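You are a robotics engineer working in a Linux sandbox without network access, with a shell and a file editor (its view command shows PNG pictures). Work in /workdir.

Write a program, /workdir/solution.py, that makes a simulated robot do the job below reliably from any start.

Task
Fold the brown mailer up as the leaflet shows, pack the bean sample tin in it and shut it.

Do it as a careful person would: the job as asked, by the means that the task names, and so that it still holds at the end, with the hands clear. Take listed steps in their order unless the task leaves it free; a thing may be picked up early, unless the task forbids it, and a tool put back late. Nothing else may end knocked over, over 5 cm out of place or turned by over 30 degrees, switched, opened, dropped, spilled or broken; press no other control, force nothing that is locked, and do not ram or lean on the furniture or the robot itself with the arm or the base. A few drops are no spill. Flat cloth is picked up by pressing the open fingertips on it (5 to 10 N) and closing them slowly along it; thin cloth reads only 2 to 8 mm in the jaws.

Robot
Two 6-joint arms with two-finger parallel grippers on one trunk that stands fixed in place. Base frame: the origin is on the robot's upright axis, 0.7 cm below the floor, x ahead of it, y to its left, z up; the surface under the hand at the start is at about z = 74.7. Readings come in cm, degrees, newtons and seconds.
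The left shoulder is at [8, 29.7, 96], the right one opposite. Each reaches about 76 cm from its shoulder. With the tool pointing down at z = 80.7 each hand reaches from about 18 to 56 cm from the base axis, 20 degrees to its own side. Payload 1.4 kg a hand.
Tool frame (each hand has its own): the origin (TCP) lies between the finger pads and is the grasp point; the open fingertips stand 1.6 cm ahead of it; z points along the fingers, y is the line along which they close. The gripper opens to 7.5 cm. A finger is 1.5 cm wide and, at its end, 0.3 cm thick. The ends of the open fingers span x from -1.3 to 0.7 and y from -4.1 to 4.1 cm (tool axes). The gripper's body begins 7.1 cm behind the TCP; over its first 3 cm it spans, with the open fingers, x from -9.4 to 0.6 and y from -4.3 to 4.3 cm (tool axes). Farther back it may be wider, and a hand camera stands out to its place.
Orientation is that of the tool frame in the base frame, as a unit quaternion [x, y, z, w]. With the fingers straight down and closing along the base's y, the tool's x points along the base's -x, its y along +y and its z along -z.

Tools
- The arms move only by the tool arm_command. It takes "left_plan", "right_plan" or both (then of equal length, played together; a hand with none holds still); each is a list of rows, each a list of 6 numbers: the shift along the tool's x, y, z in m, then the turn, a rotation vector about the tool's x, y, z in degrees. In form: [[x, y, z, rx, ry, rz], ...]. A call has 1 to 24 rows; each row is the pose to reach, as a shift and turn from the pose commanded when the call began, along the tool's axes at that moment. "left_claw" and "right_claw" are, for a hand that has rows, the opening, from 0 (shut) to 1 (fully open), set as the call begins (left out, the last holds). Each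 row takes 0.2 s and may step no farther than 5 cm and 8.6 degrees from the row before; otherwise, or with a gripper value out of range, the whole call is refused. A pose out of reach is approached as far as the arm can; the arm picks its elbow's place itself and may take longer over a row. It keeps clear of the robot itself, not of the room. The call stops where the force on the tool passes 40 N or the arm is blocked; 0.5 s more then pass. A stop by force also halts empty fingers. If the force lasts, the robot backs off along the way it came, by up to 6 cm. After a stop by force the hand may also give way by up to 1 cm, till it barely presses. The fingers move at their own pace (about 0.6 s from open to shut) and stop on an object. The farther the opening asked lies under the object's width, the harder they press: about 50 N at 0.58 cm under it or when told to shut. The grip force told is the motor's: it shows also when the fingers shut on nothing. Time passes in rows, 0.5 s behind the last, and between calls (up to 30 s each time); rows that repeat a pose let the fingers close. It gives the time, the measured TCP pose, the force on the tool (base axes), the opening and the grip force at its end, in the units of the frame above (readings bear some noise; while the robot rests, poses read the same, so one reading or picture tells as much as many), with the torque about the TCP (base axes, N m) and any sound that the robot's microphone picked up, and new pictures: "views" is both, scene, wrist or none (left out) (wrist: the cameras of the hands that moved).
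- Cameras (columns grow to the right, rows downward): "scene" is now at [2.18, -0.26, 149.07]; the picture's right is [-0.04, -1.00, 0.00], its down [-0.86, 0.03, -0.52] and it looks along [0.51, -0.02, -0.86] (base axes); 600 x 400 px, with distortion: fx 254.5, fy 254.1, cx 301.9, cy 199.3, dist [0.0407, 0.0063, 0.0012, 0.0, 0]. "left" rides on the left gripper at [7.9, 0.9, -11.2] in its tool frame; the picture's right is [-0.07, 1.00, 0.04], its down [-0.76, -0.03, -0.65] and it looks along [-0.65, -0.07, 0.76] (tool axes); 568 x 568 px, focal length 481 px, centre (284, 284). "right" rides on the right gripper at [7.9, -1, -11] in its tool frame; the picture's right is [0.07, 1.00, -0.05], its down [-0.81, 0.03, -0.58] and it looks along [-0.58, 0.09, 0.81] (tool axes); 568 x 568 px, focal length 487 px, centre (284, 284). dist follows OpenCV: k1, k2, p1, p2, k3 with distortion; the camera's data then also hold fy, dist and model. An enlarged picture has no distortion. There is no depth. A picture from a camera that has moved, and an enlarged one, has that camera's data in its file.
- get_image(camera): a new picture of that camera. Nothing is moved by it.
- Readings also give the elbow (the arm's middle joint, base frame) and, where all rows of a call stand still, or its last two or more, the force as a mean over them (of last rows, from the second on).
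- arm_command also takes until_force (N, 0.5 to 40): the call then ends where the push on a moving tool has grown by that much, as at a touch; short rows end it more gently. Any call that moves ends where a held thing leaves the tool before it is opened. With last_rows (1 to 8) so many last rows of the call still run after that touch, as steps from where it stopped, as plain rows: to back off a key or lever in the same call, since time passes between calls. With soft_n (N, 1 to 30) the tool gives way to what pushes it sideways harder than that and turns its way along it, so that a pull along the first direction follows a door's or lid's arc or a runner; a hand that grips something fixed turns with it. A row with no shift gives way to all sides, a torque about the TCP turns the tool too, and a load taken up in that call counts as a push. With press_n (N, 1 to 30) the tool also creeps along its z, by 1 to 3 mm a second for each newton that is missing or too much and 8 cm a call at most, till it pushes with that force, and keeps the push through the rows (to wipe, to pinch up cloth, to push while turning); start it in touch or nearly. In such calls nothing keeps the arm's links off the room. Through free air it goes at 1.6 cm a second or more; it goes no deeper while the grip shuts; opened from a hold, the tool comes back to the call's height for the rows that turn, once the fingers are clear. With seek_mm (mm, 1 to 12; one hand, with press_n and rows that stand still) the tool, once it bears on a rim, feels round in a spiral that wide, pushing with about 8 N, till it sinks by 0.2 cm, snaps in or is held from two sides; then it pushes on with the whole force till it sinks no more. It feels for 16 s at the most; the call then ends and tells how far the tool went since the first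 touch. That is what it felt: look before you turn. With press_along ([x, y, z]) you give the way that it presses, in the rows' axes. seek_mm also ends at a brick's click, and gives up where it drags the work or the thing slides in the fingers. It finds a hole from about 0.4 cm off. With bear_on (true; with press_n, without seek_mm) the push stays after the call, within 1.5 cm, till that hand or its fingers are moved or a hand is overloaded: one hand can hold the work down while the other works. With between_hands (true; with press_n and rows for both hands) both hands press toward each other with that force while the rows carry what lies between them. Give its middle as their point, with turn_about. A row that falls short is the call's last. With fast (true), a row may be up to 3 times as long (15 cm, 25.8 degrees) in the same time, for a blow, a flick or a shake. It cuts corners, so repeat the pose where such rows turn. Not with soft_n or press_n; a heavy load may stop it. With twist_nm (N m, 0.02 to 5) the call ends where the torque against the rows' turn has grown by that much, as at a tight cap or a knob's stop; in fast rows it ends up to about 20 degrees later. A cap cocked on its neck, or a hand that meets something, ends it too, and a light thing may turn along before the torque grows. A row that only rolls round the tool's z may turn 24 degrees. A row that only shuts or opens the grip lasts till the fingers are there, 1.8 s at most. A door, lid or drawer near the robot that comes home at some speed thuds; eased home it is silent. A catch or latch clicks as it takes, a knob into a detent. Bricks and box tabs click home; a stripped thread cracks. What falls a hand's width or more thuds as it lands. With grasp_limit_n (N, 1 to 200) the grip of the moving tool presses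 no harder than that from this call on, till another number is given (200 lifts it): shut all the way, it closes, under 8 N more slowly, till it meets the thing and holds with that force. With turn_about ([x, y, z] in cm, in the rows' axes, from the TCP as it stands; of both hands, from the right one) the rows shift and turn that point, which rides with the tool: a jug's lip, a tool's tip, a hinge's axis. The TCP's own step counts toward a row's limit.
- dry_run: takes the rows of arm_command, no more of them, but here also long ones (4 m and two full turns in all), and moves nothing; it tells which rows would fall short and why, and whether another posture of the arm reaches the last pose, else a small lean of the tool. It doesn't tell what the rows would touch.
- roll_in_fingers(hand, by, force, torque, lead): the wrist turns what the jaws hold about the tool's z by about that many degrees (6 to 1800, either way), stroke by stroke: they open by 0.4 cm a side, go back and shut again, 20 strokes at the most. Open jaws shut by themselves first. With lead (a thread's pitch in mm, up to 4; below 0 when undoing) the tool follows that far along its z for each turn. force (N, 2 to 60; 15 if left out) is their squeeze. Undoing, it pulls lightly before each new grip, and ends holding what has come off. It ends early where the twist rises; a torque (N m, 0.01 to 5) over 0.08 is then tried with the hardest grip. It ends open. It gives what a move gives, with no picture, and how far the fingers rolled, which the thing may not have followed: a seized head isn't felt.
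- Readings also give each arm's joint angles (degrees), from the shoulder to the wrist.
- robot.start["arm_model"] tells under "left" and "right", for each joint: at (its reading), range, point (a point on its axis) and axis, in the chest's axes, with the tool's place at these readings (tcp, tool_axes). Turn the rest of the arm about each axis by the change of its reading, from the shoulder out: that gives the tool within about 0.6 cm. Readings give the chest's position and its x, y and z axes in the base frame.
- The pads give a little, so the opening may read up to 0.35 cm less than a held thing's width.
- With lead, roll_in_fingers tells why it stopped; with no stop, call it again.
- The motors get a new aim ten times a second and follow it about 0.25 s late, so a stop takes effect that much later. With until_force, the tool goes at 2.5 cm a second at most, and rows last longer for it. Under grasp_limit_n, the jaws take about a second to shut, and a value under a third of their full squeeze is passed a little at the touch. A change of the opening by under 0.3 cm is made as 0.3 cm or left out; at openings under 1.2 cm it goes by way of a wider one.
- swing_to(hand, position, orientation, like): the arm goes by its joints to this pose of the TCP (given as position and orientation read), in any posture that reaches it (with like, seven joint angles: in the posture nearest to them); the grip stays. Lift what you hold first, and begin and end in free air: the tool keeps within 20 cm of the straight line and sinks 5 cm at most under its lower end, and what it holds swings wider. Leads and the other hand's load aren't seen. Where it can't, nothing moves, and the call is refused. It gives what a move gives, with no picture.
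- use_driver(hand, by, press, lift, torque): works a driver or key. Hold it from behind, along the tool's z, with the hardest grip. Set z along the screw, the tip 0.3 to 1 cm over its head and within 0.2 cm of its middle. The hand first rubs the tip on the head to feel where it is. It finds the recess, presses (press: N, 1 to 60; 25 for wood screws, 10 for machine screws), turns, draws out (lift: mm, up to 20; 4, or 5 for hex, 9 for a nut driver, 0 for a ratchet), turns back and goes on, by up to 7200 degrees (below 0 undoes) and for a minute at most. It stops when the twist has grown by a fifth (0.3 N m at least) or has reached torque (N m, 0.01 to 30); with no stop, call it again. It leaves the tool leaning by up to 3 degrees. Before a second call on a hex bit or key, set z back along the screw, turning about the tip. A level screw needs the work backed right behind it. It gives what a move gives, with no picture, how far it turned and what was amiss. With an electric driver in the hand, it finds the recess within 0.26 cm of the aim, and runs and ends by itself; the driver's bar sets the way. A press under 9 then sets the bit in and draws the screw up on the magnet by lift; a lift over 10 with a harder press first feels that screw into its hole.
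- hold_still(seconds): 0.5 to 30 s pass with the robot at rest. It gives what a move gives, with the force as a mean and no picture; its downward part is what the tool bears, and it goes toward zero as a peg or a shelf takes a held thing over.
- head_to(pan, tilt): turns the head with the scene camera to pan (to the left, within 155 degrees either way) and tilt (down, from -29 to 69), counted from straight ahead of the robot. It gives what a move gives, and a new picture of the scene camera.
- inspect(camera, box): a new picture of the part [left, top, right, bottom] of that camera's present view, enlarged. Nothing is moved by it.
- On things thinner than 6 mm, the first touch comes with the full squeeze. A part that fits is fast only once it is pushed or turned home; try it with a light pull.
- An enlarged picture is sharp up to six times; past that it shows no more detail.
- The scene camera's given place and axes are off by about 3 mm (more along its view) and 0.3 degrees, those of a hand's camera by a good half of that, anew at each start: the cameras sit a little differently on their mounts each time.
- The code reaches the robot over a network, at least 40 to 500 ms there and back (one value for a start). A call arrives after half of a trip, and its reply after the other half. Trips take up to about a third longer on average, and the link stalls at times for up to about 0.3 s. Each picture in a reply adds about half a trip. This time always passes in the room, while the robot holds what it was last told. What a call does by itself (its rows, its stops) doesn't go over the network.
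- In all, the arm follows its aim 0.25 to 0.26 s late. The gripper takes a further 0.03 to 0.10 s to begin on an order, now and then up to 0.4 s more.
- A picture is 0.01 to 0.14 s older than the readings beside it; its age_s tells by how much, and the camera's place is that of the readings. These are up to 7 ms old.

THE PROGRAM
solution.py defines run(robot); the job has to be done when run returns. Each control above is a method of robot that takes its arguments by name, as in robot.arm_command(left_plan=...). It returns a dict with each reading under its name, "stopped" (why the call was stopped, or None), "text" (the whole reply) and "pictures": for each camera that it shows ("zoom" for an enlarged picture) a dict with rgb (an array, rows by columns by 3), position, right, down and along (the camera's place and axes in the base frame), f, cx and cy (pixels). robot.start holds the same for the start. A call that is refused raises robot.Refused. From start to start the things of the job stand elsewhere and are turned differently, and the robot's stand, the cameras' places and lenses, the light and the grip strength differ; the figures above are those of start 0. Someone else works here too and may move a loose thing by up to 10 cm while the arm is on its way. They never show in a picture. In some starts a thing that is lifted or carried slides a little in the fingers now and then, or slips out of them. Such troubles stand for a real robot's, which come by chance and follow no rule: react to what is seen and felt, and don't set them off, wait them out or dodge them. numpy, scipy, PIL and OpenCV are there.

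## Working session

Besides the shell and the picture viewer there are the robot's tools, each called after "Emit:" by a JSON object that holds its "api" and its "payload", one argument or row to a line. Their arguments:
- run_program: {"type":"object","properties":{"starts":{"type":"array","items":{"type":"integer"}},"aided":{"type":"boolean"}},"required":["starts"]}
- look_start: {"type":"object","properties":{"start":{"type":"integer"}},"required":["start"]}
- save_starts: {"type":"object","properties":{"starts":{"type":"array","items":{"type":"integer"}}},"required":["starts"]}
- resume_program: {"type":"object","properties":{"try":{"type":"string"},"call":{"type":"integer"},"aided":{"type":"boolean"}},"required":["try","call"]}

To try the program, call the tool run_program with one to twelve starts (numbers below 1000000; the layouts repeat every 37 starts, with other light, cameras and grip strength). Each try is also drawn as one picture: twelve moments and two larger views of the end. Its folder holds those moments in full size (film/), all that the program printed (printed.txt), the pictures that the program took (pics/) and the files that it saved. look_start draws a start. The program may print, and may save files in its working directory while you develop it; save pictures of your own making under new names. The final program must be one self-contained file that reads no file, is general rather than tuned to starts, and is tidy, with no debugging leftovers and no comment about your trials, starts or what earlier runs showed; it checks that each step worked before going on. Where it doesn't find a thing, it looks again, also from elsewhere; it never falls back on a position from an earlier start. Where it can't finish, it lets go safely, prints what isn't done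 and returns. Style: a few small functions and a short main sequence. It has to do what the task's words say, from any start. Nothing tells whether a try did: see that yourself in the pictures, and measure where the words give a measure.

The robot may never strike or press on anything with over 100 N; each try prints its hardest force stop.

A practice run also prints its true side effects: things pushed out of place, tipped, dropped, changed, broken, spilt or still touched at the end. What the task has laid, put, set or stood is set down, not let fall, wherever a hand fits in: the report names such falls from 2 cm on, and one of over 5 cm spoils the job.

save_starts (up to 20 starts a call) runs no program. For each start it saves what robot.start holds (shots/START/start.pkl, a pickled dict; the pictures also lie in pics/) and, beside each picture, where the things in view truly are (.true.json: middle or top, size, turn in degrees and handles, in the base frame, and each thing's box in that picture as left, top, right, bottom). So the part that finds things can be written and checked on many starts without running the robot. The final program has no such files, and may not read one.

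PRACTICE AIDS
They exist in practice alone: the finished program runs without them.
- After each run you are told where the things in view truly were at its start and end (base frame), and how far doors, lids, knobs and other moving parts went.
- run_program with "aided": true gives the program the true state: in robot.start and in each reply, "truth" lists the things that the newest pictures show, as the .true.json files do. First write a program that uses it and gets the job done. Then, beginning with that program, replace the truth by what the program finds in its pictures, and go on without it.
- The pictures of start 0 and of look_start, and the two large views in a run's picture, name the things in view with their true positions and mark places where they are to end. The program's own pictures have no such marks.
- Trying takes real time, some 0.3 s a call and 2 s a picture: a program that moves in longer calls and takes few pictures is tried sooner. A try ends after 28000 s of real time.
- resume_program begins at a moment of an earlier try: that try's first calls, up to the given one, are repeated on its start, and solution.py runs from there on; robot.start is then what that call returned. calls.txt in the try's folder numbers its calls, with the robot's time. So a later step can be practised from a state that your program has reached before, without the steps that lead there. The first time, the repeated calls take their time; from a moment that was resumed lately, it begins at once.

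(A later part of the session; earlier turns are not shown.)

```bash
cd /workdir && cat m7_steps.py m8_shut.py
```

```text
# ---------------------------------------------------------------- front wall and back wall

def settled(angle):
    """Where a crease comes to rest after it was folded so far."""
    return .55 * angle - 3


def overfold(bench, name, usual):
    """How far to fold a crease so that it rests square: as usual, or by as much more as it fell short before."""
    bench.tops[name] = min(176, bench.tops[name] + (89 - bench.mailer.folds[name]) / .6 * (bench.mailer.folds[name] > 65)
                           if name in bench.tops else usual)
    return bench.tops[name]


def wedge(bench, arm, entry, way):
    """Slide the leaning fingers under a lifted flap as far as its root, and lift what it hangs on."""
    reach(bench, arm, shifted(entry, 2 * Z - .5 * U))
    stroke(bench, arm, [shifted(entry, NIL, -Z), shifted(between(entry, way[0], 5)[1], NIL, 3 * U - Z),
                        shifted(way[0], NIL, 4 * U - Z)], .7)
    note(bench, 'under', arm)
    follow(bench, arm, [shifted(pose, NIL, pose.force + (1 + .5 * pose.force[2]) * U) for pose in way[1:]], V + Z)
    note(bench, 'lifted', arm)


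def lift_ear(bench):
    edge = Edge('left front ear', (-16.65, -9.3), axes(slant(0, 5), -V), 7, 1.5)
    hold(bench, bench.right, product((2, 4, 6), (-2, 0, 2)), [prying(bench.mailer, edge, a) for a in range(0, 70, 10)], 24)
    bench.mailer.folds[edge.panel] = settled(pry(bench, bench.left, edge, 55))


def lift_front(bench):
    R = turn(-10 * Z) @ axes(slant(-54, 3), -V)
    way = [pushing(bench.mailer, 'front', a, (-9.6, -11.3, -min(.5, a / 20)), turn(-.5 * min(a, 56) * U) @ R, 7 * min(1, a / 14))
           for a in (*range(0, 65, 8), 64)]
    hold(bench, bench.right, product((0, 2), (0, 2)), way, 24, bench.mailer.swept('front', 75))
    wedge(bench, bench.left, shifted(way[0], -7.5 * U), way)
    stroke(bench, bench.left, eased(way[:2:-1]) + [shifted(way[2], NIL), shifted(way[2], -8 * U)])
    bench.mailer.folds['front'] = settled(70)


def front_grip(arm, angle, lean=20):
    """The pose that pinches the front wall and holds it at this angle, and the mailer down by it."""
    R = turn((90 - angle) * U)
    return Pose(R @ [(lean / 9 - 9) * arm.side, 0, 3] - HALF_DEPTH * V, R @ axes(slant(-lean * arm.side), -arm.side * U), -16 * Z)


def to_front(bench, arm, lean):
    """The way to the front wall, as it leans: above it, with the open fingers round it, and pinching it."""
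    rest = bench.mailer.folds['front']
    angle = np.clip(rest + 18, 60, 90)
    grip = shifted(front_grip(arm, angle, lean), NIL)
    around = shifted(grip, max(0, WALL * sin(angle - rest) - 1.3) * turn((90 - angle) * U) @ -V)
    return [shifted(around, -3.5 * grip.R[:, 2] + 2 * Z + V), shifted(around, -3.5 * grip.R[:, 2]), around, grip]


def take_front(bench, arm, lean=20):
    above, *down, grip = to_front(bench, arm, lean)
    reach(bench, arm, above, 5)
    stroke(bench, arm, down)
    note(bench, 'around', arm)
    pinch(bench, arm, grip, CARD)


def tipped(pose, pivot, by, force=NIL):
    return Pose(pivot + (pose.p - pivot) @ turn(by).T, turn(by) @ pose.R, turn(by) @ force)


def crease_back(bench):
    """Hold the back wall flat and tilt the base up by the front wall, so that afterwards the lid stays lifted."""
    def tilting(lean):
        return [tipped(front_grip(arm, 60 - tilt / 2.2, lean), HALF_DEPTH * V, -tilt * U, min(2.4, tilt / 5) * Z)
                for tilt in range(0, 85, 12)]

    def leaving(lean):
        clear = shifted(front_grip(arm, 60, lean), -1.5 * V - .6 * Z)
        return [clear, backed(clear, 6.5), shifted(backed(clear, 6.5), 4 * Z)]
    mailer, arm = bench.mailer, bench.left
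    lean = first_good((30, 38, 22, 45, 14), lambda lean:
                      leeway(bench, arm, to_front(bench, arm, lean) + tilting(lean) + leaving(lean)))
    way = tilting(lean)
    card = Pose(np.vstack([mailer.folded(name, COVER[name]) for name in set(PANELS) - set(family('back'))]), np.eye(3))
    swept = np.vstack([mailer.world(tipped(card, HALF_DEPTH * V, -tilt * U).p) for tilt in (50, 70, 88)])
    hold(bench, bench.right, product((6, 8.5), (9, 10)), way, 18, np.insert(swept, 3, CARD, 1))
    take_front(bench, arm, lean)
    follow(bench, arm, way[1:])
    note(bench, 'top', arm)
    stroke(bench, arm, [shifted(pose, NIL) for pose in way[:2:-1]], 2)
    let_go(bench)
    mailer.folds['back'] = 33
    withdraw(bench, bench.right, 8 * Z + 6 * U)
    bench.park(bench.right)
    stroke(bench, arm, [shifted(pose, NIL) for pose in way[2::-1]], 2)
    stroke(bench, arm, [shifted(front_grip(arm, angle, lean), NIL, -8 * Z) for angle in (60, 75, 90, 90, 75, 60)])
    stroke(bench, arm, way[:1], gap=5)
    stroke(bench, arm, leaving(lean), 1.5)
    note(bench, 'left', arm)
    mailer.folds['front'] = 40


def lay_base(bench):
    """Press the base down, in case the mailer has rocked over on to its lid."""
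    low = tip((3, 0, 1), slant(15, 10))
    reach(bench, bench.right, shifted(low, 13 * Z))
    stroke(bench, bench.right, [low, shifted(low, 8 * Z)])
    bench.mailer.folds.update(front=40, back=33)


def raise_back(bench):
    plan = plan_sweep(bench, bench.right, 'back', (4, 21, 0), 142, 72, 2.4, 'lid', {'lid': 2.5}, (12.5, 22, 0))
    hold(bench, bench.left, [(-16.2, 0), (-19, 0)], plan.way, 22, bench.mailer.swept('back', 155))
    sweep(bench, bench.right, plan)


# ---------------------------------------------------------------- ears and side walls

FINGER_EDGE, NOTCH_PUSH = np.array([-3.1, 0, -3.2]), U / 6 - Z


def pinch_front(bench, arm):
    """Hold the front wall upright, and the mailer down by it."""
    take_front(bench, arm)
    stroke(bench, arm, [front_grip(arm, 90)])
    bench.holder, bench.grip, bench.held, bench.mailer.folds['front'] = arm, front_grip(arm, 90), 'front', 90
    note(bench, 'upright', arm)


def fold_ear(bench, arm, wall):
    name, s = f'{arm.name} {wall} ear', -arm.side
    how = (dict(spot=(14.5 * s, 9.1, 0), start=(15.6 * s, 10.8, 0), give={'back': .9}) if wall == 'back'
           else dict(spot=(14.5 * s, -9.6, 0)))
    sweep(bench, arm, plan_sweep(bench, arm, name, top=overfold(bench, name, 165), rest=90, force=2.2, **how))


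def hold_ears(bench, arm):
    """Lay the fingers' slanted edges in the notch between the left ears, and so hold both long walls upright."""
    mailer, R = bench.mailer, turn(-10 * Z) @ axes(slant(-36, 12), U)

    def bearing(back, spot, force):
        point = mailer.bent('back', back).folded('left back ear', np.array([*spot, CARD / 2]))
        return Pose(point - 1.5 * V - R @ FINGER_EDGE, R, force * NOTCH_PUSH)
    way = [bearing(back, (-13.7, 12.5), push) for back, push in zip(np.linspace(mailer.folds['back'], 92, 4), (3, 5, 7, 9))]
    grip = bearing(92, (-15.3, 11.9), 22)
    reach(bench, arm, shifted(way[0], 3.5 * Z - 3 * V - 2 * U), 1.2)
    bench.grip = front_grip(bench.holder, 93)
    stroke(bench, arm, [shifted(way[0], 1.2 * Z)])
    arm.contact = FINGER_EDGE
    for pose in way + [shifted(grip, NIL, push * NOTCH_PUSH + along * V) for push, along in ((12, -5), (18, -7), (18, 8), (22, 0))]:
        stroke(bench, arm, [pose], .5)
        note(bench, 'notch', arm)
    let_go(bench, True)
    bench.holder, bench.grip, bench.held = arm, grip._replace(p=mailer.local(arm.pose().p)), 'ears'
    mailer.folds.update(front=90, back=90)
    note(bench, 'alone', arm)


def lean_lid(bench):
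    """Bend the lid back a little, so that its wings are out of the inner walls' way."""
    sweep(bench, bench.right, plan_sweep(bench, bench.right, 'lid', (1, 24.5, CARD), -22, -9, 2.4))


def pinch_side(bench, arm):
    """Hold the mailer down by its finished right wall."""
    grip = tip((10.5, -1.3, 2.5), slant(0, 20), -V, -18 * Z)
    reach(bench, arm, backed(grip), 4)
    stroke(bench, arm, [shifted(grip, NIL)])
    pinch(bench, arm, shifted(grip, NIL), 1)
    stroke(bench, arm, [grip])
    bench.holder, bench.grip, bench.held = arm, grip, 'side'
    note(bench, 'side %.2f' % arm.gap, arm)


def raise_side(bench, arm):
    """Tip the mailer up by the wall that is held, put the fingers under the side's flap, and fold that up."""
    def lifting(lean, front, spot):
        way = [touching(mailer.bent(outer, wall).bent(inner, mailer.folds[inner] + 14), inner, (spot * s, -2, 0),
                        axes(slant(lean * s, front), -V), 1.7)[0] for wall in np.linspace(12, 90, 8)]
        return [shifted(way[0], (26.8 * s - way[0].p[0]) * U), *way]
    s, mailer, holder, (outer, _, inner) = -arm.side, bench.mailer, bench.holder, family(arm.name + ' outer')
    level, before = front_grip(holder, 90) if bench.held == 'front' else bench.grip, holder.pose().p
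    outside, *way = first_good(starmap(lifting, ((52, 15, 21), (50, 24, 21.2), (45, 30, 21.6), (38, 32, 22))),
                               lambda way: leeway(bench, arm, way[:2]))
    print('  lifting', outside.R[:, 2], leeway(bench, arm, [outside]))
    reach(bench, arm, shifted(outside, Z))
    bench.grip = shifted(tipped(level, level.p, -8 * s * V), 2.5 * Z, Z)
    stroke(bench, arm, [outside, shifted(way[0], NIL)], .7)
    note(bench, 'under', arm)
    for bench.grip in shifted(level, NIL, -2 * Z), level:
        stroke(bench, arm, way[:1], .7)
    mailer.place[:2] += (holder.pose().p - before)[:2]
    note(bench, 'lowered', arm)
    if bench.held == 'front':
        bench.grip, mailer.folds['front'] = front_grip(holder, 82), 82
    follow(bench, arm, way[1:])
    note(bench, 'top', arm)
    stroke(bench, arm, [shifted(pose, NIL) for pose in way[:1:-1]] + [shifted(way[1], 5 * s * U)], 1.5)
    mailer.folds[outer] = settled(90)


PALM_EDGE = np.array([.3, 0, -8.7])


def straddling(mailer, arm, wall, top, lean, spot=(19.7, -2), gap=4.2):
    """The pose with one finger on this spot of the inner wall and the other outside, and that finger's place."""
    s, (outer, strip, inner) = -arm.side, family(arm.name + ' outer')
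    state = mailer.bent(outer, wall).bent(strip, top).bent(inner, mailer.folds[inner] + 10 * (top > mailer.folds[strip] + 4))
    finger = state.folded(inner, np.array([spot[0] * s, spot[1], -.1]))
    return tip(finger + gap / 2 * (s * cos(lean) * U - sin(lean) * Z), slant(lean * s, 24)), finger


def creasing(mailer, arm, wall, top, lean, moments, *where):
    """The straddling pose whose push gives these moments at the outer wall's foot and at its top."""
    pose, finger = straddling(mailer, arm, wall, top, lean, *where)
    outer, strip, _ = family(arm.name + ' outer')
    levers = [np.cross(arm.side * V, finger - mailer.bent(outer, wall).folded(name, PANELS[name].hinge)) for name in (outer, strip)]
    return shifted(pose, NIL, np.linalg.solve([*levers, V], [*moments, 0]))


def crease_top(bench, arm):
    """Stand the outer wall up, bend its top crease over the ears, and fold that further while the wall leans out."""
    s, mailer, (outer, strip, _) = -arm.side, bench.mailer, family(arm.name + ' outer')
    rest = mailer.folds[outer]
    way = [shifted(straddling(mailer, arm, wall, mailer.folds[strip] + 2, 50)[0], NIL,
                   np.interp(wall, [rest, 90], [0, 2.5]) * mailer.bent(outer, wall).ways(outer)[1])
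           for wall in np.linspace(max(26, rest - 12), 90, 7)]
    over = [shifted(straddling(mailer, arm, 90, top, lean)[0], NIL, -force * (s * cos(dip) * U + sin(dip) * Z))
            for top, lean, dip, force in ((8, 50, 22, 5), (22, 48, 36, 8), (45, 45, 56, 8.5), (64, 38, 72, 9))]
    reach(bench, arm, shifted(way[0], 6 * s * U), 4.2)
    stroke(bench, arm, way[:1])
    follow(bench, arm, way[1:] + way[-1:])
    note(bench, 'up', arm)
    push_through(bench, arm, over, 2.3)
    follow(bench, arm, [creasing(mailer, arm, wall, top, 30, (foot, 23)) for wall, top, foot in
                        ((82, 80, 8), (72, 90, -3), (60, 100, -12), (48, 107, -16))], U)
    note(bench, 'out', arm)
    stroke(bench, arm, [creasing(mailer, arm, 50, top, 30, (0, moment)) for top, moment in ((85, 10), (60, 0), (35, 0))])
    mailer.folds.update({outer: 47, strip: settled(112)})
    note(bench, 'creased', arm)


def astride(arm):
    """The pose with a finger on either side of a double wall and the palm just over it."""
    return tip((-10.5 * arm.side, 2.5, 1.8), slant(0, 48), -V)


def roll_side(bench, arm):
    """Stand the outer wall up with one finger, and with the other roll the inner wall over the ears into the box."""
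    def rolling(height, lean, inward, down):
        return tip(((11 - 2.9 * cos(lean)) * s, -1, height + 2.9 * sin(lean)), slant(lean * s, 24), -V, (-inward * s, 0, -down))
    s, mailer = -arm.side, bench.mailer
    rest, strip, _ = (mailer.folds[name] for name in family(arm.name + ' outer'))
    way = [creasing(mailer, arm, wall, top, lean, moments, (21.3, -1), 5.8) for wall, top, lean, *moments in
           ((rest, strip - 25, 40, 0, 0), (rest, strip, 48, 0, 0), (60, strip + 6, 52, 9, 4), (75, strip + 10, 52, 19, 5))]
    if norm(mailer.local(arm.pose().p) - way[0].p) > 5:
        reach(bench, arm, backed(way[0], 4), 5.8)
    stroke(bench, arm, way[:1], gap=5.8)
    follow(bench, arm, way[1:], U)
    push_through(bench, arm, [rolling(4.1, 46, 4.5, 0), rolling(4.6, 33, 3, 3)], 1.8)
    push_through(bench, arm, [rolling(4.9, 18, 1.5, 6), tip((9.2 * s, -.5, 3.5), slant(0, 26), -V, -3 * Z)], 2.7)
    stroke(bench, arm, [shifted(astride(arm), -.7 * s * U)], .5, gap=4.4)
    note(bench, 'around', arm)


def squeeze_side(bench, arm):
    """Squeeze the double wall, bear on it with the palm, and ease the fingers till the tabs drop into their slots."""
    pressing, clicks, walls = shifted(astride(arm), -.6 * Z, -20 * Z), bench.clicks, family(arm.name + ' outer')
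    stroke(bench, arm, [astride(arm)] * 4, gap=.6, grasp_limit_n=200)
    note(bench, 'shut %.2f' % arm.gap, arm)
    bench.mailer.folds.update(dict.fromkeys(walls, 90))
    arm.contact = PALM_EDGE
    for gap, push in (1.02, 15), (1.09, 14), (.95, 13), (1.05, 12), (1.14, 11), (.98, 10), (.91, 10), (1.05, 16):
        if bench.held == 'ears':
            bench.grip = bench.grip._replace(force=push * NOTCH_PUSH)
        try:
            stroke(bench, arm, [pressing] * 2, gap=.6)
            stroke(bench, arm, [pressing] * 7, gap=gap)
        except Failed:
            pressing = pressing._replace(force=.75 * pressing.force)
        state(bench, 'cycle', arm)
        if bench.clicks > clicks:
            bench.locked |= {'front', 'back', arm.name + ' front ear', arm.name + ' back ear', *walls}
            bench.mailer.folds.update(dict.fromkeys(bench.locked, 90))
            with suppress(Failed):
                stroke(bench, arm, [pressing] * 4, gap=1.5)
            break
    stroke(bench, arm, [astride(arm)])
    stroke(bench, arm, [astride(arm)], gap=3)
    withdraw(bench, arm, 6 * Z - 3 * V)
    state(bench, 'off', arm)


# ---------------------------------------------------------------- the tin

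def tin_grip(bench, place):
    """The ease with which the right hand can take the tin at this place, its lean, and its pose."""
    things = np.vstack([bench.fence, bench.mailer.balls()])

    def option(tilt, lean, flip):
        pose = Pose(place[:3] + (1 + abs(tilt) / 40) * Z, turn((place[3] + flip) * Z) @ turn(tilt * U) @ axes(slant(lean), U))
        margin = min(bench.right.angles_for(shifted(pose, up * Z))[1] for up in (0, 6))
        return min(margin / 8, ball_gap(bench.right.balls(pose, 7.5), things) / 1.5), lean, pose
    return first_good((option(*each) for each in product((0, 8, -8, 15, -15), (15, 8, 22, 30), (0, 180))), lambda found: found[0])


def take_tin(bench, arm, take):
    bench.travel(arm, shifted(take, 6 * Z), 7.5)
    seen = fit_tin(bench.look_from(arm), bench.tin)
    print('  tin', bench.tin, seen)
    if seen is None or norm(seen[:2] - bench.tin[:2]) > .9 or abs(sin(seen[3] - bench.tin[3])) > .15:
        raise Failed('the tin is not where it was')
    take = shifted(take, (seen - bench.tin)[:3] * .7)
    if not (bench.move({arm: [take]}, 1.) and bench.move({arm: [take] * 8}, gap=0, grasp_limit_n=45)
            and abs(arm.gap - TIN[1]) < .5):
        raise Failed('the tin is not in the fingers')
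    balls, bench.tin = tin_balls(bench.tin), None
    arm.load = np.column_stack([(balls[:, :3] - take.p) @ take.R, balls[:, 3]])
    if not bench.move({arm: [shifted(take, 6 * Z)]}, 1.):
        raise Failed('the tin slipped')


def pack_tin(bench):
    arm, (ease, lean, take) = bench.right, tin_grip(bench, bench.tin)
    if ease < .7:
        return slide_tin(bench, lambda place: min(tin_grip(bench, place + [1, y, 0, 0])[0] for y in (-1, 1)))
    put = Pose(np.array([-1, 0, 1.6]), turn(7 * U) @ axes(slant(lean), U))
    take_tin(bench, arm, take)
    reach(bench, arm, shifted(put, 8 * Z - V), None)
    stroke(bench, arm, [shifted(put, .7 * Z)])
    stroke(bench, arm, [shifted(put, NIL, -4 * Z)], .3)
    note(bench, 'put %.2f' % arm.gap, arm)
    arm.load = NOTHING
    stroke(bench, arm, [put] * 4, gap=6.3)
    stroke(bench, arm, [shifted(put, 8 * Z - V)], 1.5)


# ---------------------------------------------------------------- shutting

def fold_wing(bench, arm):
    s = -arm.side
    plan = plan_sweep(bench, arm, arm.name + ' wing', (13.9 * s, 18.6, 0), overfold(bench, arm.name + ' wing', 166), 90, 3.5, give={'lid': 3.5})
    hold(bench, bench.other(arm), [(u * s, -.5, CARD + TIN[2]) for u in (-2, -4)], plan.way, 20,
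         bench.mailer.swept(plan.name, 166))
    sweep(bench, arm, plan)


def hold_ridge(bench, arm):
    bear_down(bench, arm, tip((-10.35 * arm.side, 1.5, WALL + CARD), slant(-31 * arm.side, 10), -V, -25 * Z))
    bench.held = 'ridge'
    note(bench, 'ridge', arm)


def fold_tuck(bench, arm):
    """Pinch the tuck flap by its end and roll it forward."""
    def pinching(lean, lid, tuck):
        state = mailer.bent('lid', lid).bent('tuck', tuck)
        return Pose(state.folded('tuck', np.array([6.8 * s, 28.7, CARD / 2])), turn((lid + tuck) * U) @ axes(slant(lean * s), s * U),
                    -np.interp(tuck - rest[1], [0, 20], [0, 2.4]) * state.ways('lid')[1])

    def rolling(ahead, lean):
        way = [pinching(lean, *angles) for angles in np.linspace((rest[0] + ahead, rest[1]), (-10, 98), 8)]
        end = pinching(lean, -5, 52)
        return [backed(way[0], 5), *way, backed(end, 0), backed(end, 6)]
    mailer, s = bench.mailer, -arm.side
    rest = mailer.folds['lid'], mailer.folds['tuck']
    near, *way, end, away = first_good(starmap(rolling, product((0, 5), (70, 76, 64, 82, 58))), lambda way: leeway(bench, arm, way))
    reach(bench, arm, near, 5)
    stroke(bench, arm, way[:1])
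    pinch(bench, arm, way[0], CARD)
    stroke(bench, arm, way[1:] + way[-1:])
    note(bench, 'top', arm)
    mailer.folds.update(lid=-3, tuck=settled(98))
    stroke(bench, arm, [end])
    stroke(bench, arm, [end], gap=3)
    stroke(bench, arm, [away], 1.5)


def lower_lid(bench, arm):
    sweep(bench, arm, plan_sweep(bench, arm, 'lid', (0, 28.6, 0), 68, 26, 2.7, 'tuck', {'tuck': 1.5}, (-4 * arm.side, 28.6, 0)))


def tuck_in(bench, arm):
    """With one finger push the tuck flap in behind the front wall, and with the other bring the lid down."""
    def closing(lean):
        def hand(front):
            return axes(slant(lean * s, front), s * U)
        way = [pushing(mailer.bent('lid', lid), 'tuck', tuck, (-3 * s, 30.2, -.1), hand(30), push, -drag)
               for lid, tuck, push, drag in path]
        way += [Pose(np.array([-3 * s, v, z]), hand(front), push * V - down * Z) for v, z, front, push, down in
                ((-5.9, 7, 18, 1.5, 3), (-6.4, 7, 7, -.5, 4), (-7.6, 6.6, 0, 0, 6), (-7.6, 6.6, 0, 0, 11))]
        return [shifted(pose, 2.5 * pose.R[:, 1] * np.sign(pose.R[1, 1]), pose.force) for pose in way]
    mailer, s = bench.mailer, -arm.side
    rest, tuck = mailer.folds['lid'], min(66, mailer.folds['tuck'])
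    path = [(rest - 14, tuck - 8, 0, 0), (rest, tuck, 0, 0), (rest / 2 + 25, tuck + 10, 1.4, 0), (49, 78, 2.7, -.3), (50, 95, 4, 0),
            (51, 103, 4.5, .6), (53, 108, 4.6, 1), (58, 109, 4.6, 1.2), (63, 109, 4.5, 1.4), (68, 107, 4, 1.4)]
    way = first_good(map(closing, (18, 26, 34, 42)), lambda way: leeway(bench, arm, way))
    reach(bench, arm, way[0], 5)
    stroke(bench, arm, way[1:2], .6)
    follow(bench, arm, way[2:-4], V + Z)
    push_through(bench, arm, way[-4:], 1.6)
    mailer.folds.update(lid=90, tuck=90)
    withdraw(bench, arm, 4 * Z)


def press_lid(bench, arm):
    def pressing(out, front):
        R = axes(slant(-out * arm.side, front), -V)
        return [pushing(bench.mailer, 'lid', angle, (0, 23, 0), R, force) for angle, force in ((rest - 16, 0), (rest, 0), (90, 16))]
    rest = bench.mailer.folds['lid']
    way = first_good(starmap(pressing, product((5, 15), (10, 20))), lambda way: leeway(bench, arm, way))
    reach(bench, arm, way[0])
    stroke(bench, arm, way[1:], .5)
    note(bench, 'pressed', arm)
    bench.mailer.folds.update(lid=90, tuck=90)
    withdraw(bench, arm, 4 * Z)
```

```bash
cd /workdir && mkdir -p old/c15 && cp m*_*.py x*.py old/c15/ && T=1 VI=1 ./ft 107 1 'fold the back' | head -40; echo ======; T=1 VI=1 ./ft 107 4 'fold the front' 'hold the front' | head -90
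```

```text
## 268 back 517s
 hold [6 9] [-.4 0 -.9] [-.4 -.9 .2] -18 -1.2
 275 around l tip [-4.6 -8.5 2.3] err [.1 .1 -0] m13 
 276 pinched .20 l tip [-4.6 -8 2.8] err [.2 .2 .1] m15 MOVED [0 -.1 .3 .6] tilt 2 front=58 
 277 ~ x[-.1 -.3 -.1] l tip [-4.7 -7.2 5.6] err [.1 .3 .1] m21 MOVED [.2 0 1.6 .3] tilt 14 front=51 back=14 
 278 ~ x[-.2 -.6 -.2] l tip [-4.7 -6 8.4] err [.1 .4 .1] m32 MOVED [.7 0 3 .3] tilt 26 front=46 back=26 
 279 ~ x[-.3 -1 -.3] l tip [-4.7 -4.2 10.9] err [.1 .4 .1] m45 MOVED [1.4 .1 4.2 .3] tilt 38 front=40 back=38 
 280 ~ x[-.4 -1.1 -.1] l tip [-4.7 -2.2 12.7] err [.1 .2 -.2] m52 MOVED [2.3 .1 5.1 .3] tilt 49 front=37 back=48 
 281 ~ x[-.3 -.3 .8] l tip [-4.8 -.8 13.6] err [0 -1 -1] m41 MOVED [3 .3 5.7 -.9] tilt 53 front=41 back=51 
 282 ~ x[.1 .8 1.8] l tip [-5.2 .7 14.1] err [-.5 -2.3 -1.5] m24 MOVED [4 .7 6.2 -4.3] tilt 52 front=50 back=48 lid=4 
 283 ~ x[.8 1.9 2.9] l tip [-5.6 2.7 14.9] err [-.8 -3.3 -1.2] m4 MOVED [5 1.2 6.9 -8.7] tilt 53 back=46 lid=7 RbackE=4 Rwing=4 
Trying to back: the left hand strayed from its way
 LIMIT left [13.3 55.3 49.1 88 54.7 -76.6]
 >> stopped in row 2 (right hand): the force on the tool passed its limit at 40 N (the readings are from after the stop); the commanded pose is now the measured one
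 LIMIT left [9.4 59.8 35 88 53.6 -77.5]
 >> left hand : row 1 (row 1: joint 4 at its end (1 is at the shoulder); short by 3.0 cm and 5.0 degrees)
 >> left hand : row 1 (row 1: joint 4 at its end (1 is at the shoulder); short by 4.0 cm and 7.0 degrees)
While letting go: the left hand was stopped on its way
 >> left hand : row 1 (row 1: joint 4 at its end (1 is at the shoulder); short by 3.9 cm and 7.0 degrees)
While letting go: the left hand was stopped on its way
 >> left hand : row 1 (row 1: joint 4 at its end (1 is at the shoulder); short by 4.0 cm and 7.0 degrees)
While letting go: the left hand was stopped on its way
 >> left hand : row 1 (row 1: joint 4 at its end (1 is at the shoulder); short by 4.0 cm and 7.0 degrees)
Trying to raise the front and back wall: the left hand was stopped on its way
 >> left hand : row 1 (row 1: joint 4 at its end (1 is at the shoulder); short by 3.9 cm and 7.0 degrees)
While letting go: the left hand was stopped on its way
 >> left hand : row 1 (row 1: joint 4 at its end (1 is at the shoulder); short by 4.0 cm and 7.0 degrees)
While letting go: the left hand was stopped on its way
 >> left hand : row 1 (row 1: joint 4 at its end (1 is at the shoulder); short by 4.0 cm and 7.0 degrees)
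While letting go: the left hand was stopped on its way
 >> left hand : row 1 (row 1: joint 4 at its end (1 is at the shoulder); short by 3.9 cm and 7.0 degrees)
======
## 246 front 427s
 hold [0 0] [-.3 -.2 -1] [0 -1 .2] -24 1.0
 251 under l tip [-10.7 -11.4 .1] err [-1.1 -.1 .1] m33 LfrontE=57 
 252 ~ x[0 0 .1] l tip [-10.6 -11.3 .2] err [-1 0 -.1] m33 front=4 
 253 ~ x[0 .2 .2] l tip [-10.2 -11.6 .7] err [-.6 -.3 -.1] m32 MOVED [-.1 -.3 0 1.3] front=11 LfrontE=60 
 254 ~ x[0 .6 .6] l tip [-10.1 -11.6 1] err [-.5 -.4 -.4] m32 MOVED [-.1 -.3 0 1.3] front=15 LfrontE=60 
 255 ~ x[0 1.1 1.2] l tip [-10.1 -11.5 1.4] err [-.5 -.5 -.7] m32 MOVED [-.1 -.3 0 1.4] front=20 LfrontE=62 
 256 ~ x[0 1.5 1.7] l tip [-10.2 -11.1 2.1] err [-.6 -.5 -.6] m31 MOVED [-.1 -.3 0 1.6] front=30 LfrontE=65 
 257 ~ x[0 1.7 1.8] l tip [-10.1 -10.5 3] err [-.5 -.2 -.2] m31 MOVED [-.1 -.3 0 1.6] front=48 LfrontE=68 
 258 ~ x[0 1.6 1.9] l tip [-10.2 -9.6 3.6] err [-.6 .2 -.1] m29 MOVED [-.1 -.3 0 1.6] front=62 LfrontE=69 
 259 ~ x[0 1.4 2.1] l tip [-10.2 -9.1 3.8] err [-.6 .1 -.3] m27 MOVED [-.1 -.3 0 1.6] front=71 LfrontE=69 
 260 ~ x[0 1.3 2.3] l tip [-10.2 -9.1 3.8] err [-.6 .2 -.2] m27 MOVED [-.1 -.3 0 1.6] front=71 LfrontE=69 
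 260 lifted l tip [-10.2 -9.1 3.8] err [-.6 .2 -.2] m27 MOVED [-.1 -.3 0 1.6] front=71 LfrontE=69 
 LOOK 1 moved [-.1 -.3 1.6] front=36 LfrontE=38 | vision 1159 [.1 0 -.1] 
## 267 back 502s
 hold [8.5 10] [-.5 -.2 -.9] [.9 -.1 -.5] -18 .1
 274 around l tip [-3.7 -8.6 2.4] err [.3 .6 .4] m18 front=4 
 275 pinched .00 l tip [-3.9 -7.8 2.9] err [.1 .4 .3] m20 front=18 
Trying to back: the card is not in the left fingers
 LOOK 2 moved [-.1 0 .1] | vision 1210 [.1 0 -.1] 
## 283 back 551s
 LOOK 3 moved [-.1 0 .1] | vision 1211 [.1 0 -.1] 
Trying to raise the front and back wall: could not back
 LOOK 4 moved [-.1 0 .1] | vision 1210 [.1 0 -.1] 
## 291 raise the front and back wall 607s
## 291 front 607s
 hold [0 0] [-.3 -.2 -1] [0 -1 .2] -24 1.0
 296 under l tip [-10.1 -11.3 .1] err [-.5 0 .1] m33 LfrontE=65 
 297 ~ x[0 -.1 -.2] l tip [-10.1 -11.2 .5] err [-.5 .1 .3] m33 front=22 
 298 ~ x[0 -.2 -.6] l tip [-9.8 -11.1 1.2] err [-.2 .2 .4] m32 front=35 LfrontE=68 
 299 ~ x[0 -.4 -.9] l tip [-9.8 -11 1.7] err [-.2 .2 .3] m32 MOVED [-.1 -.2 0 1.1] front=43 LfrontE=69 
 300 ~ x[0 -.5 -.8] l tip [-9.8 -10.9 2] err [-.2 .1 -.1] m31 MOVED [-.1 -.2 0 1.1] front=47 LfrontE=70 
 301 ~ x[0 -.4 -.4] l tip [-9.8 -10.7 2.3] err [-.2 0 -.4] m31 MOVED [-.1 -.2 0 1.1] front=52 LfrontE=71 
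 302 ~ x[0 -.3 .2] l tip [-9.9 -10.4 2.5] err [-.3 -.1 -.6] m30 MOVED [-.1 -.2 0 1.1] front=58 LfrontE=71 
 303 ~ x[0 -.2 .7] l tip [-10 -9.9 3] err [-.4 -.1 -.6] m30 MOVED [-.1 -.2 0 1.1] front=66 LfrontE=71 
 304 ~ x[0 .1 1.5] l tip [-10 -9.6 3.1] err [-.4 -.4 -.9] m30 MOVED [-.1 -.2 0 1.1] front=72 LfrontE=71 
 305 ~ x[0 .1 2.2] l tip [-10.1 -9.3 3.2] err [-.5 0 -.8] m30 MOVED [-.1 -.2 0 1.1] front=76 LfrontE=71 
 305 lifted l tip [-10.1 -9.3 3.2] err [-.5 0 -.8] m30 MOVED [-.1 -.2 0 1.1] front=76 LfrontE=71 
 LOOK 5 moved [-.1 -.2 1.1] front=37 LfrontE=40 | vision 1153 [.1 0 -.1] 
## 312 back 684s
 hold [8.5 10] [-.5 -.2 -.9] [.9 -.1 -.5] -18 .1
 319 around l tip [-3.5 -8.6 2.4] err [.5 .4 .3] m18 MOVED [.3 -.5 0 .8] front=5 
 320 pinched .00 l tip [-3.7 -7.7 2.9] err [.3 .4 .3] m20 MOVED [.3 -.5 0 .8] front=15 
Trying to back: the card is not in the left fingers
 LOOK 6 moved [.3 -.5 .8] | vision 1216 [.1 0 .2] 
## 328 back 738s
 LOOK 7 moved [-.1 0 -.2] | vision 1214 [.1 0 .2] 
Trying to raise the front and back wall: could not back
 LOOK 8 moved [-.1 0 -.2] | vision 1214 [.1 0 .2] 
## 336 raise the front and back wall 793s
## 336 front 793s
 hold [0 0] [-.3 -.2 -1] [0 -1 .2] -24 1.0
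 341 under l tip [-10.2 -11.4 .2] err [-.6 -.1 .2] m34 LfrontE=64 
 342 ~ x[0 .1 -.1] l tip [-10.1 -11.4 .4] err [-.5 -.1 .1] m33 front=17 
 343 ~ x[0 0 -.6] l tip [-9.8 -11.2 1.3] err [-.2 .1 .5] m32 MOVED [0 -.2 0 1.1] front=34 LfrontE=68 
 344 ~ x[0 0 -.9] l tip [-9.7 -11.1 1.7] err [-.1 .1 .3] m31 MOVED [-.1 -.3 0 1.4] front=41 LfrontE=69 
 345 ~ x[0 0 -.8] l tip [-9.7 -11 2] err [-.1 -.1 -.1] m30 MOVED [-.1 -.3 0 1.4] front=45 LfrontE=70 
 346 ~ x[0 0 -.7] l tip [-9.8 -10.6 2.5] err [-.2 0 -.2] m30 MOVED [-.1 -.3 0 1.4] front=54 LfrontE=70 
 347 ~ x[0 .2 -.3] l tip [-9.8 -10.5 2.7] err [-.2 -.2 -.4] m29 MOVED [-.1 -.3 0 1.4] front=58 LfrontE=71 
 348 ~ x[0 .3 .2] l tip [-9.8 -9.9 3.2] err [-.2 -.1 -.5] m29 MOVED [-.1 -.3 0 1.4] front=68 LfrontE=71 
 349 ~ x[0 .4 .8] l tip [-9.9 -9.4 3.3] err [-.3 -.2 -.8] m29 MOVED [-.1 -.3 0 1.4] front=75 LfrontE=71 
 350 ~ x[0 .5 1.5] l tip [-9.9 -9.4 3.3] err [-.3 -.1 -.7] m29 MOVED [-.1 -.3 0 1.4] front=76 LfrontE=71 
 350 lifted l tip [-9.9 -9.4 3.3] err [-.3 -.1 -.7] m29 MOVED [-.1 -.3 0 1.4] front=76 LfrontE=71 
 LOOK 9 moved [-.1 -.3 1.4] front=37 LfrontE=40 | vision 1148 [.1 0 -.2] 
## 357 back 866s
 hold [8.5 10] [-.3 -.2 -1] [-1 0 .3] -18 -.3
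 364 around l tip [-4.9 -8.9 2] err [-.1 .1 -.1] m22 
 365 pinched .22 l tip [-4.6 -8.2 2.7] err [.1 0 .1] m23 MOVED [-.2 -.1 .1 .8] tilt 1 front=59 
 366 ~ x[-.1 0 -.1] l tip [-4.7 -7.5 5.7] err [.1 0 .1] m29 MOVED [0 -.1 1.6 .7] tilt 13 front=53 back=13 
 367 ~ x[-.2 0 -0] l tip [-4.7 -6.4 8.2] err [.1 -.1 -.1] m39 MOVED [.4 0 2.8 .3] tilt 23 front=49 back=23 
 368 ~ x[-.2 -.1 -.2] l tip [-4.7 -4.5 11] err [.1 .1 .2] m50 MOVED [1.2 0 4.2 .1] tilt 37 front=42 back=37 
 369 ~ x[-.3 -.2 -.3] l tip [-4.7 -2.4 13] err [0 .1 .1] m57 MOVED [2.2 .1 5.2 .1] tilt 49 front=37 back=48 
 370 ~ x[-.3 -.2 -.3] l tip [-4.8 .2 14.5] err [0 0 -0] m46 MOVED [3.3 .2 5.9 -.1] tilt 60 front=32 back=60 
 371 ~ x[-.3 -.3 -.2] l tip [-4.8 3.1 15.5] err [0 .1 -.1] m29 MOVED [4.6 .3 6.5 -0] tilt 72 front=27 back=72 
 372 ~ x[-.2 -.6 0] l tip [-4.8 6.4 15.9] err [0 .3 -.2] m6 MOVED [6.1 .4 6.7 -.2] tilt 85 front=21 back=85 
 372 top l tip [-4.8 6.4 15.9] err [0 .3 -.2] m6 MOVED [6.1 .4 6.7 -.2] tilt 85 front=21 back=85 
 LIMIT right [9.1 65.7 29.3 88 76 99]
 382 left l tip [-8.7 -12 10.5] err [.1 .2 0] m15 front=41 back=32 
 LOOK 10 moved [-.2 0 .8] | vision 1258 [0 0 .2] 
 plan lid [3.6 2.4 2.8 3 1.9 .7 .4 .4 .3 .3] [(60, 30, -40), (75, 0, -40), (45, 0, -40)]
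 hold [-19 0] [.5 .2 -.9] [.1 -1 -.2] -22 1.0
 392 ~ x[-.1 .1 .3] r tip [12.6 20.3 7] err [.1 -.1 -.3] m28 MOVED [0 0 .2 0] tilt 1 back=36 
 393 ~ x[-.2 0 -.3] r tip [11.3 18.4 11.2] err [.1 .2 .7] m17 MOVED [0 .1 1.1 .1] tilt 5 back=44 Rwing=3 Louter=3 
 394 ~ x[-.3 .3 -.7] r tip [9.2 15.1 13.1] err [.1 -.4 .3] m18 MOVED [0 .2 2 .1] tilt 8 back=56 Rwing=6 Louter=4 Ltop=3 
 395 ~ x[-.4 .2 -.7] r tip [7.3 10.2 14.5] err [.2 0 0] m13 MOVED [0 .2 2.4 0] tilt 10 back=75 lid=3 Rwing=4 Louter=4 Ltop=3 LbackE=-4 
 396 ~ x[-.6 .5 -.1] r tip [5.3 6.3 14.1] err [.2 -.3 -.6] m27 MOVED [0 .1 1.3 .1] tilt 5 back=94 lid=4 Louter=3 LbackE=-4 
 397 ~ x[-.5 .8 -.1] r tip [3.9 2.8 14.1] err [-.1 -.3 0] m36 back=106 lid=5 
 398 ~ x[-.6 1.2 .2] r tip [4.1 -.4 12.5] err [.1 -.4 -.4] m44 back=120 lid=5 
 399 ~ x[-.7 1.1 .4] r tip [4.1 -2.8 10.7] err [.1 0 -.2] m44 back=131 lid=5 
 400 ~ x[-.6 .5 .2] r tip [3.9 -4.3 8.8] err [-.1 .7 .3] m45 back=137 lid=12 LbackE=-3 
```

```bash
cd /workdir && for s in 0 1 2 4 6 8 10 12 16 17 18 19; do echo "== $s $(grep '^station' runs/107_start$s/full.txt | cut -c1-36)"; grep -A12 '^## .* fold the back$\|^## .* fold the back [0-9]' runs/107_start$s/full.txt | grep -E '  hold|pinched|top l' | sed 's/  */ /g' | cut -c1-110; done; T=1 ./ft 107 8 'fold the back' 'hold the front' | head -24
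```

```text
== 0 station [ 41.    2.   74.8 -90. ] bl
 hold [ 8.5 10. ] [-0.7 -0.2 -0.7] [ 0.7 -0.2 -0.7] -18 0.2
 261 pinched 0.23 l tip [-3.9 -8. 2.9] err [0.1 0.2 0.3] m15 MOVED [-0.1 -0.1 0.2 0.1] tilt 1 front=58 
 268 top l tip [-4. 6. 15.8] err [-0. -0.1 -0.3] m11 MOVED [ 6. 0.1 6.6 -0.9] tilt 83 front=22 back=83 
== 1 station [ 42.    9.   73.3 -90. ] bl
 hold [6. 9.] [-0.4 0. -0.9] [-0.4 -0.9 0.2] -18 -1.2
 276 pinched 0.20 l tip [-4.6 -8. 2.8] err [0.2 0.2 0.1] m15 MOVED [-0. -0.1 0.3 0.6] tilt 2 front=58 
== 2 station [ 41.   10.   74.5 -90. ] bl
 hold [ 8.5 10. ] [-0.7 -0.2 -0.7] [ 0.7 -0.2 -0.7] -18 0.1
 260 pinched 0.00 l tip [-3.7 -8. 2.5] err [ 0.3 0.1 -0.1] m9 MOVED [ 0.6 -0.4 0. 1.1] tilt 0 front=15 
 hold [2. 0.] [-0.3 -0.2 -1. ] [-0.4 -0.9 0.3] -20 0.4
 hold [ 8.5 10. ] [-0.7 -0.2 -0.7] [ 0.7 -0.2 -0.7] -18 -0.1
 305 pinched 0.20 l tip [-4. -8. 2.8] err [-0. 0.1 0.2] m11 MOVED [ 0. -0. 0.1 0. ] tilt 1 front=58 
 312 top l tip [-4.3 6. 16. ] err [-0.3 -0.1 -0.1] m5 MOVED [ 5.9 0.2 6.7 -0.7] tilt 82 front=24 back=82 Rback
== 4 station [ 41.    2.   74.5 -90. ] bl
 hold [ 8.5 10. ] [-0.5 -0.2 -0.9] [ 0.9 -0.1 -0.5] -18 0.1
 275 pinched 0.00 l tip [-3.9 -7.8 2.9] err [0.1 0.4 0.3] m20 front=18 
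 hold [0. 0.] [-0.3 -0.2 -1. ] [ 0. -1. 0.2] -24 1.0
 hold [ 8.5 10. ] [-0.5 -0.2 -0.9] [ 0.9 -0.1 -0.5] -18 0.1
 320 pinched 0.00 l tip [-3.7 -7.7 2.9] err [0.3 0.4 0.3] m20 MOVED [ 0.3 -0.5 0. 0.8] tilt 0 front=15 
 hold [0. 0.] [-0.3 -0.2 -1. ] [ 0. -1. 0.2] -24 1.0
 hold [ 8.5 10. ] [-0.3 -0.2 -1. ] [-1. 0. 0.3] -18 -0.3
 365 pinched 0.22 l tip [-4.6 -8.2 2.7] err [ 0.1 -0. 0.1] m23 MOVED [-0.2 -0.1 0.1 0.8] tilt 1 front=59 
 372 top l tip [-4.8 6.4 15.9] err [-0. 0.3 -0.2] m6 MOVED [ 6.1 0.4 6.7 -0.2] tilt 85 front=21 back=85 
== 6 station [ 41.    2.   73.8 -90. ] bl
 hold [ 8.5 10. ] [-0.7 -0.2 -0.7] [ 0.7 -0.2 -0.7] -18 0.1
 329 pinched 0.00 l tip [-4. -7.9 2.7] err [0. 0.3 0.1] m23 front=27 
 hold [ 8.5 10. ] [-0.7 -0.2 -0.7] [ 0.7 -0.2 -0.7] -18 0.1
 353 pinched 0.27 l tip [-2.9 -8.1 3.5] err [1.1 0. 0.9] m23 MOVED [ 0.5 -0.4 0. 0.6] tilt 0 front=58 
 360 top l tip [-3.5 5.2 16.7] err [ 0.5 -0.9 0.6] m12 MOVED [ 6. 0.5 6.4 -2.3] tilt 75 front=34 back=74 
== 8 station [ 41.    0.   73.5 -90. ] bl
 hold [ 8.5 10. ] [-0.5 -0.2 -0.9] [ 0.9 -0.1 -0.5] -18 0.1
 236 pinched 0.24 l tip [-6.3 -8.1 2.8] err [0.3 0.1 0.2] m28 MOVED [-0. -0.1 0.1 0.3] tilt 1 front=58 
 hold [-19. 0.] [ 0.5 0.2 -0.9] [ 0.1 -1. -0.2] -22 1.0
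== 10 station [ 42.    8.   73.7 -90. ] bl
 hold [ 8.5 10. ] [-0.7 -0.2 -0.7] [ 0.7 -0.2 -0.7] -18 -0.4
 266 pinched 0.21 l tip [-4.6 -8.1 2.6] err [ 0.2 0. -0. ] m12 MOVED [-0.2 -0. 0. 0.3] tilt 1 front=60 
 273 top l tip [-5. 6. 15.8] err [-0.2 -0. -0.3] m4 MOVED [ 6. 0.4 6.7 -1.3] tilt 82 front=24 back=82 
== 12 station [ 41.    2.   73.4 -90. ] bl
 hold [ 8.5 10. ] [-0.7 -0.2 -0.7] [ 0.7 -0.2 -0.7] -18 0.2
 236 pinched 0.23 l tip [-4.7 -8.1 2.7] err [0.1 0. 0.1] m22 MOVED [-0.1 -0.1 0.1 0.5] tilt 1 front=58 
 243 top l tip [-5. 6.3 15.9] err [-0.2 0.2 -0.2] m9 MOVED [ 6.1 0.4 6.6 -0.7] tilt 84 front=22 back=84 
== 16 station [ 41.    8.   73.9 -90. ] bl
 hold [ 8.5 10. ] [-0.7 -0.2 -0.7] [ 0.7 -0.2 -0.7] -18 0.1
 268 pinched 0.22 l tip [-4.7 -8.2 2.7] err [ 0.1 -0. 0.1] m9 MOVED [-0.1 -0. 0.1 0.4] tilt 1 front=58 
 275 top l tip [-4.9 6.2 16.1] err [-0.1 0.2 0. ] m7 MOVED [ 6. 0.3 6.7 -0.5] tilt 84 front=21 back=84 
== 17 station [ 41.    2.   74.3 -90. ] bl
 hold [ 8.5 10. ] [-0.5 -0.2 -0.9] [ 0.9 -0.1 -0.5] -18 0.1
 307 pinched 0.00 l tip [-3.9 -8. 2.6] err [ 0.1 0.2 -0. ] m16 front=22 
 hold [0. 0.] [-0.3 -0.2 -1. ] [ 0. -1. 0.2] -24 1.0
 hold [ 8.5 10. ] [-0.5 -0.2 -0.9] [ 0.9 -0.1 -0.5] -18 0.1
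 350 pinched 0.00 l tip [-3.7 -8. 2.9] err [0.3 0.2 0.3] m16 front=21 
 hold [0. 0.] [-0.3 -0.2 -1. ] [ 0. -1. 0.2] -24 1.0
 hold [ 8.5 10. ] [-0.5 -0.2 -0.9] [ 0.9 -0.1 -0.5] -18 0.1
 394 pinched 0.24 l tip [-3.8 -8.1 2.7] err [0.2 0.1 0.1] m17 front=59 
 401 top l tip [-4.1 5.9 16.2] err [-0.1 -0.1 0.1] m22 MOVED [ 6. 0.4 6.8 -0.4] tilt 83 front=23 back=83 
== 18 station [ 41.    2.   74.6 -90. ] bl
 hold [ 8.5 10. ] [-0.5 -0.2 -0.9] [-0.9 0.1 0.5] -18 -0.6
 245 pinched 0.23 l tip [-4.5 -8.1 2.7] err [0.3 0. 0.1] m18 front=59 
 252 top l tip [-4.7 6.5 16.3] err [0.1 0.4 0.2] m7 MOVED [ 6.3 0.3 6.6 -1. ] tilt 84 front=20 back=84 
== 19 station [ 41.    2.   74.3 -90. ] bl
 hold [ 8.5 10. ] [-0.5 -0.2 -0.9] [ 0.9 -0.1 -0.5] -18 0.1
 318 pinched 0.23 l tip [-4.6 -8.2 2.8] err [ 0.2 -0. 0.2] m17 MOVED [-0.1 -0.1 0.1 0.1] tilt 1 front=58 
 325 top l tip [-4.8 6.3 16.2] err [-0. 0.2 0.1] m5 MOVED [ 6.1 0.1 6.6 -0.7] tilt 85 front=20 back=85 
## 228 back 469s
 hold [8.5 10] [-.5 -.2 -.9] [.9 -.1 -.5] -18 .1
 235 around l tip [-6.6 -9 2] err [0 0 -.1] m26 
 236 pinched .24 l tip [-6.3 -8.1 2.8] err [.3 .1 .2] m28 MOVED [0 -.1 .1 .3] tilt 1 front=58 
 237 ~ x[-.2 -.1 -.2] l tip [-6.4 -7.4 5.7] err [.2 .2 .2] m34 MOVED [.2 -.1 1.5 .2] tilt 13 front=53 back=13 
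 238 ~ x[-.4 -.2 -.2] l tip [-6.3 -6.3 8.3] err [.2 .1 0] m43 MOVED [.6 -.1 2.8 .3] tilt 24 front=49 back=24 
 239 ~ x[-.5 -.4 -.3] l tip [-6.4 -4.5 10.9] err [.2 .2 .1] m55 MOVED [1.4 0 4.1 -.2] tilt 37 front=42 back=36 
 240 ~ x[-.7 -.5 -.3] l tip [-6.4 -2.3 12.9] err [.1 .1 0] m49 MOVED [2.3 .1 5 -.2] tilt 48 front=38 back=48 
 241 ~ x[-.7 -.6 -.1] l tip [-6.5 .2 14.3] err [.1 .1 -.2] m35 MOVED [3.4 .2 5.8 -.5] tilt 59 front=33 back=59 
 242 ~ x[-.8 -.6 .1] l tip [-6.5 3 15.4] err [.1 0 -.2] m19 MOVED [4.7 .3 6.3 -1] tilt 71 front=28 back=71 
 LIMIT left [23 61.1 30.2 88 62.3 -63]
 243 ~ x[-.9 -1.6 -.1] l tip [-6.4 8.9 16.3] err [.1 2.8 .2] m-3 MOVED [7.3 .5 6.6 -1] tilt 94 front=6 back=94 
Trying to back: the left hand strayed from its way
 LOOK 2 moved [1.6 .3 -1] front=30 back=39 
## 251 back 551s
 LOOK 3 moved [-.2 .5 -1.1] back=36 
 plan lid [6.7 2.3 2.5 2.8 1 .5 .4 .4 .3 .3] [(60, 15, -60), (60, 0, -40), (45, 0, -40)]
 hold [-19 0] [.5 .2 -.9] [.1 -1 -.2] -22 1.0
 264 ~ x[.1 .3 .5] r tip [12.4 19.6 7.7] err [-.1 -.3 -.6] m17 MOVED [.1 0 .1 -.1] tilt 1 
 265 ~ x[-.1 .3 .5] r tip [11.5 17.6 11.1] err [.2 -.1 0] m17 MOVED [.1 0 1 0] tilt 4 back=48 
 266 ~ x[-.1 .7 .1] r tip [9.4 14.4 13.6] err [.1 -.4 .4] m19 MOVED [.1 .1 1.7 -.1] tilt 6 back=62 Rwing=5 Ltop=3 
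 267 ~ x[0 1.1 -0] r tip [7.3 9.3 14.8] err [-.1 -.5 .2] m24 MOVED [.1 .2 2.6 -.1] tilt 9 back=79 lid=3 Rwing=5 Ltop=4 Linner=3 
 268 ~ x[0 1.1 .2] r tip [5.4 5.9 14.4] err [0 0 -.2] m34 back=94 lid=5 
 269 ~ x[-.1 1.3 .4] r tip [4.2 2.6 13.7] err [.2 -.2 -.3] m44 back=107 lid=5 
```

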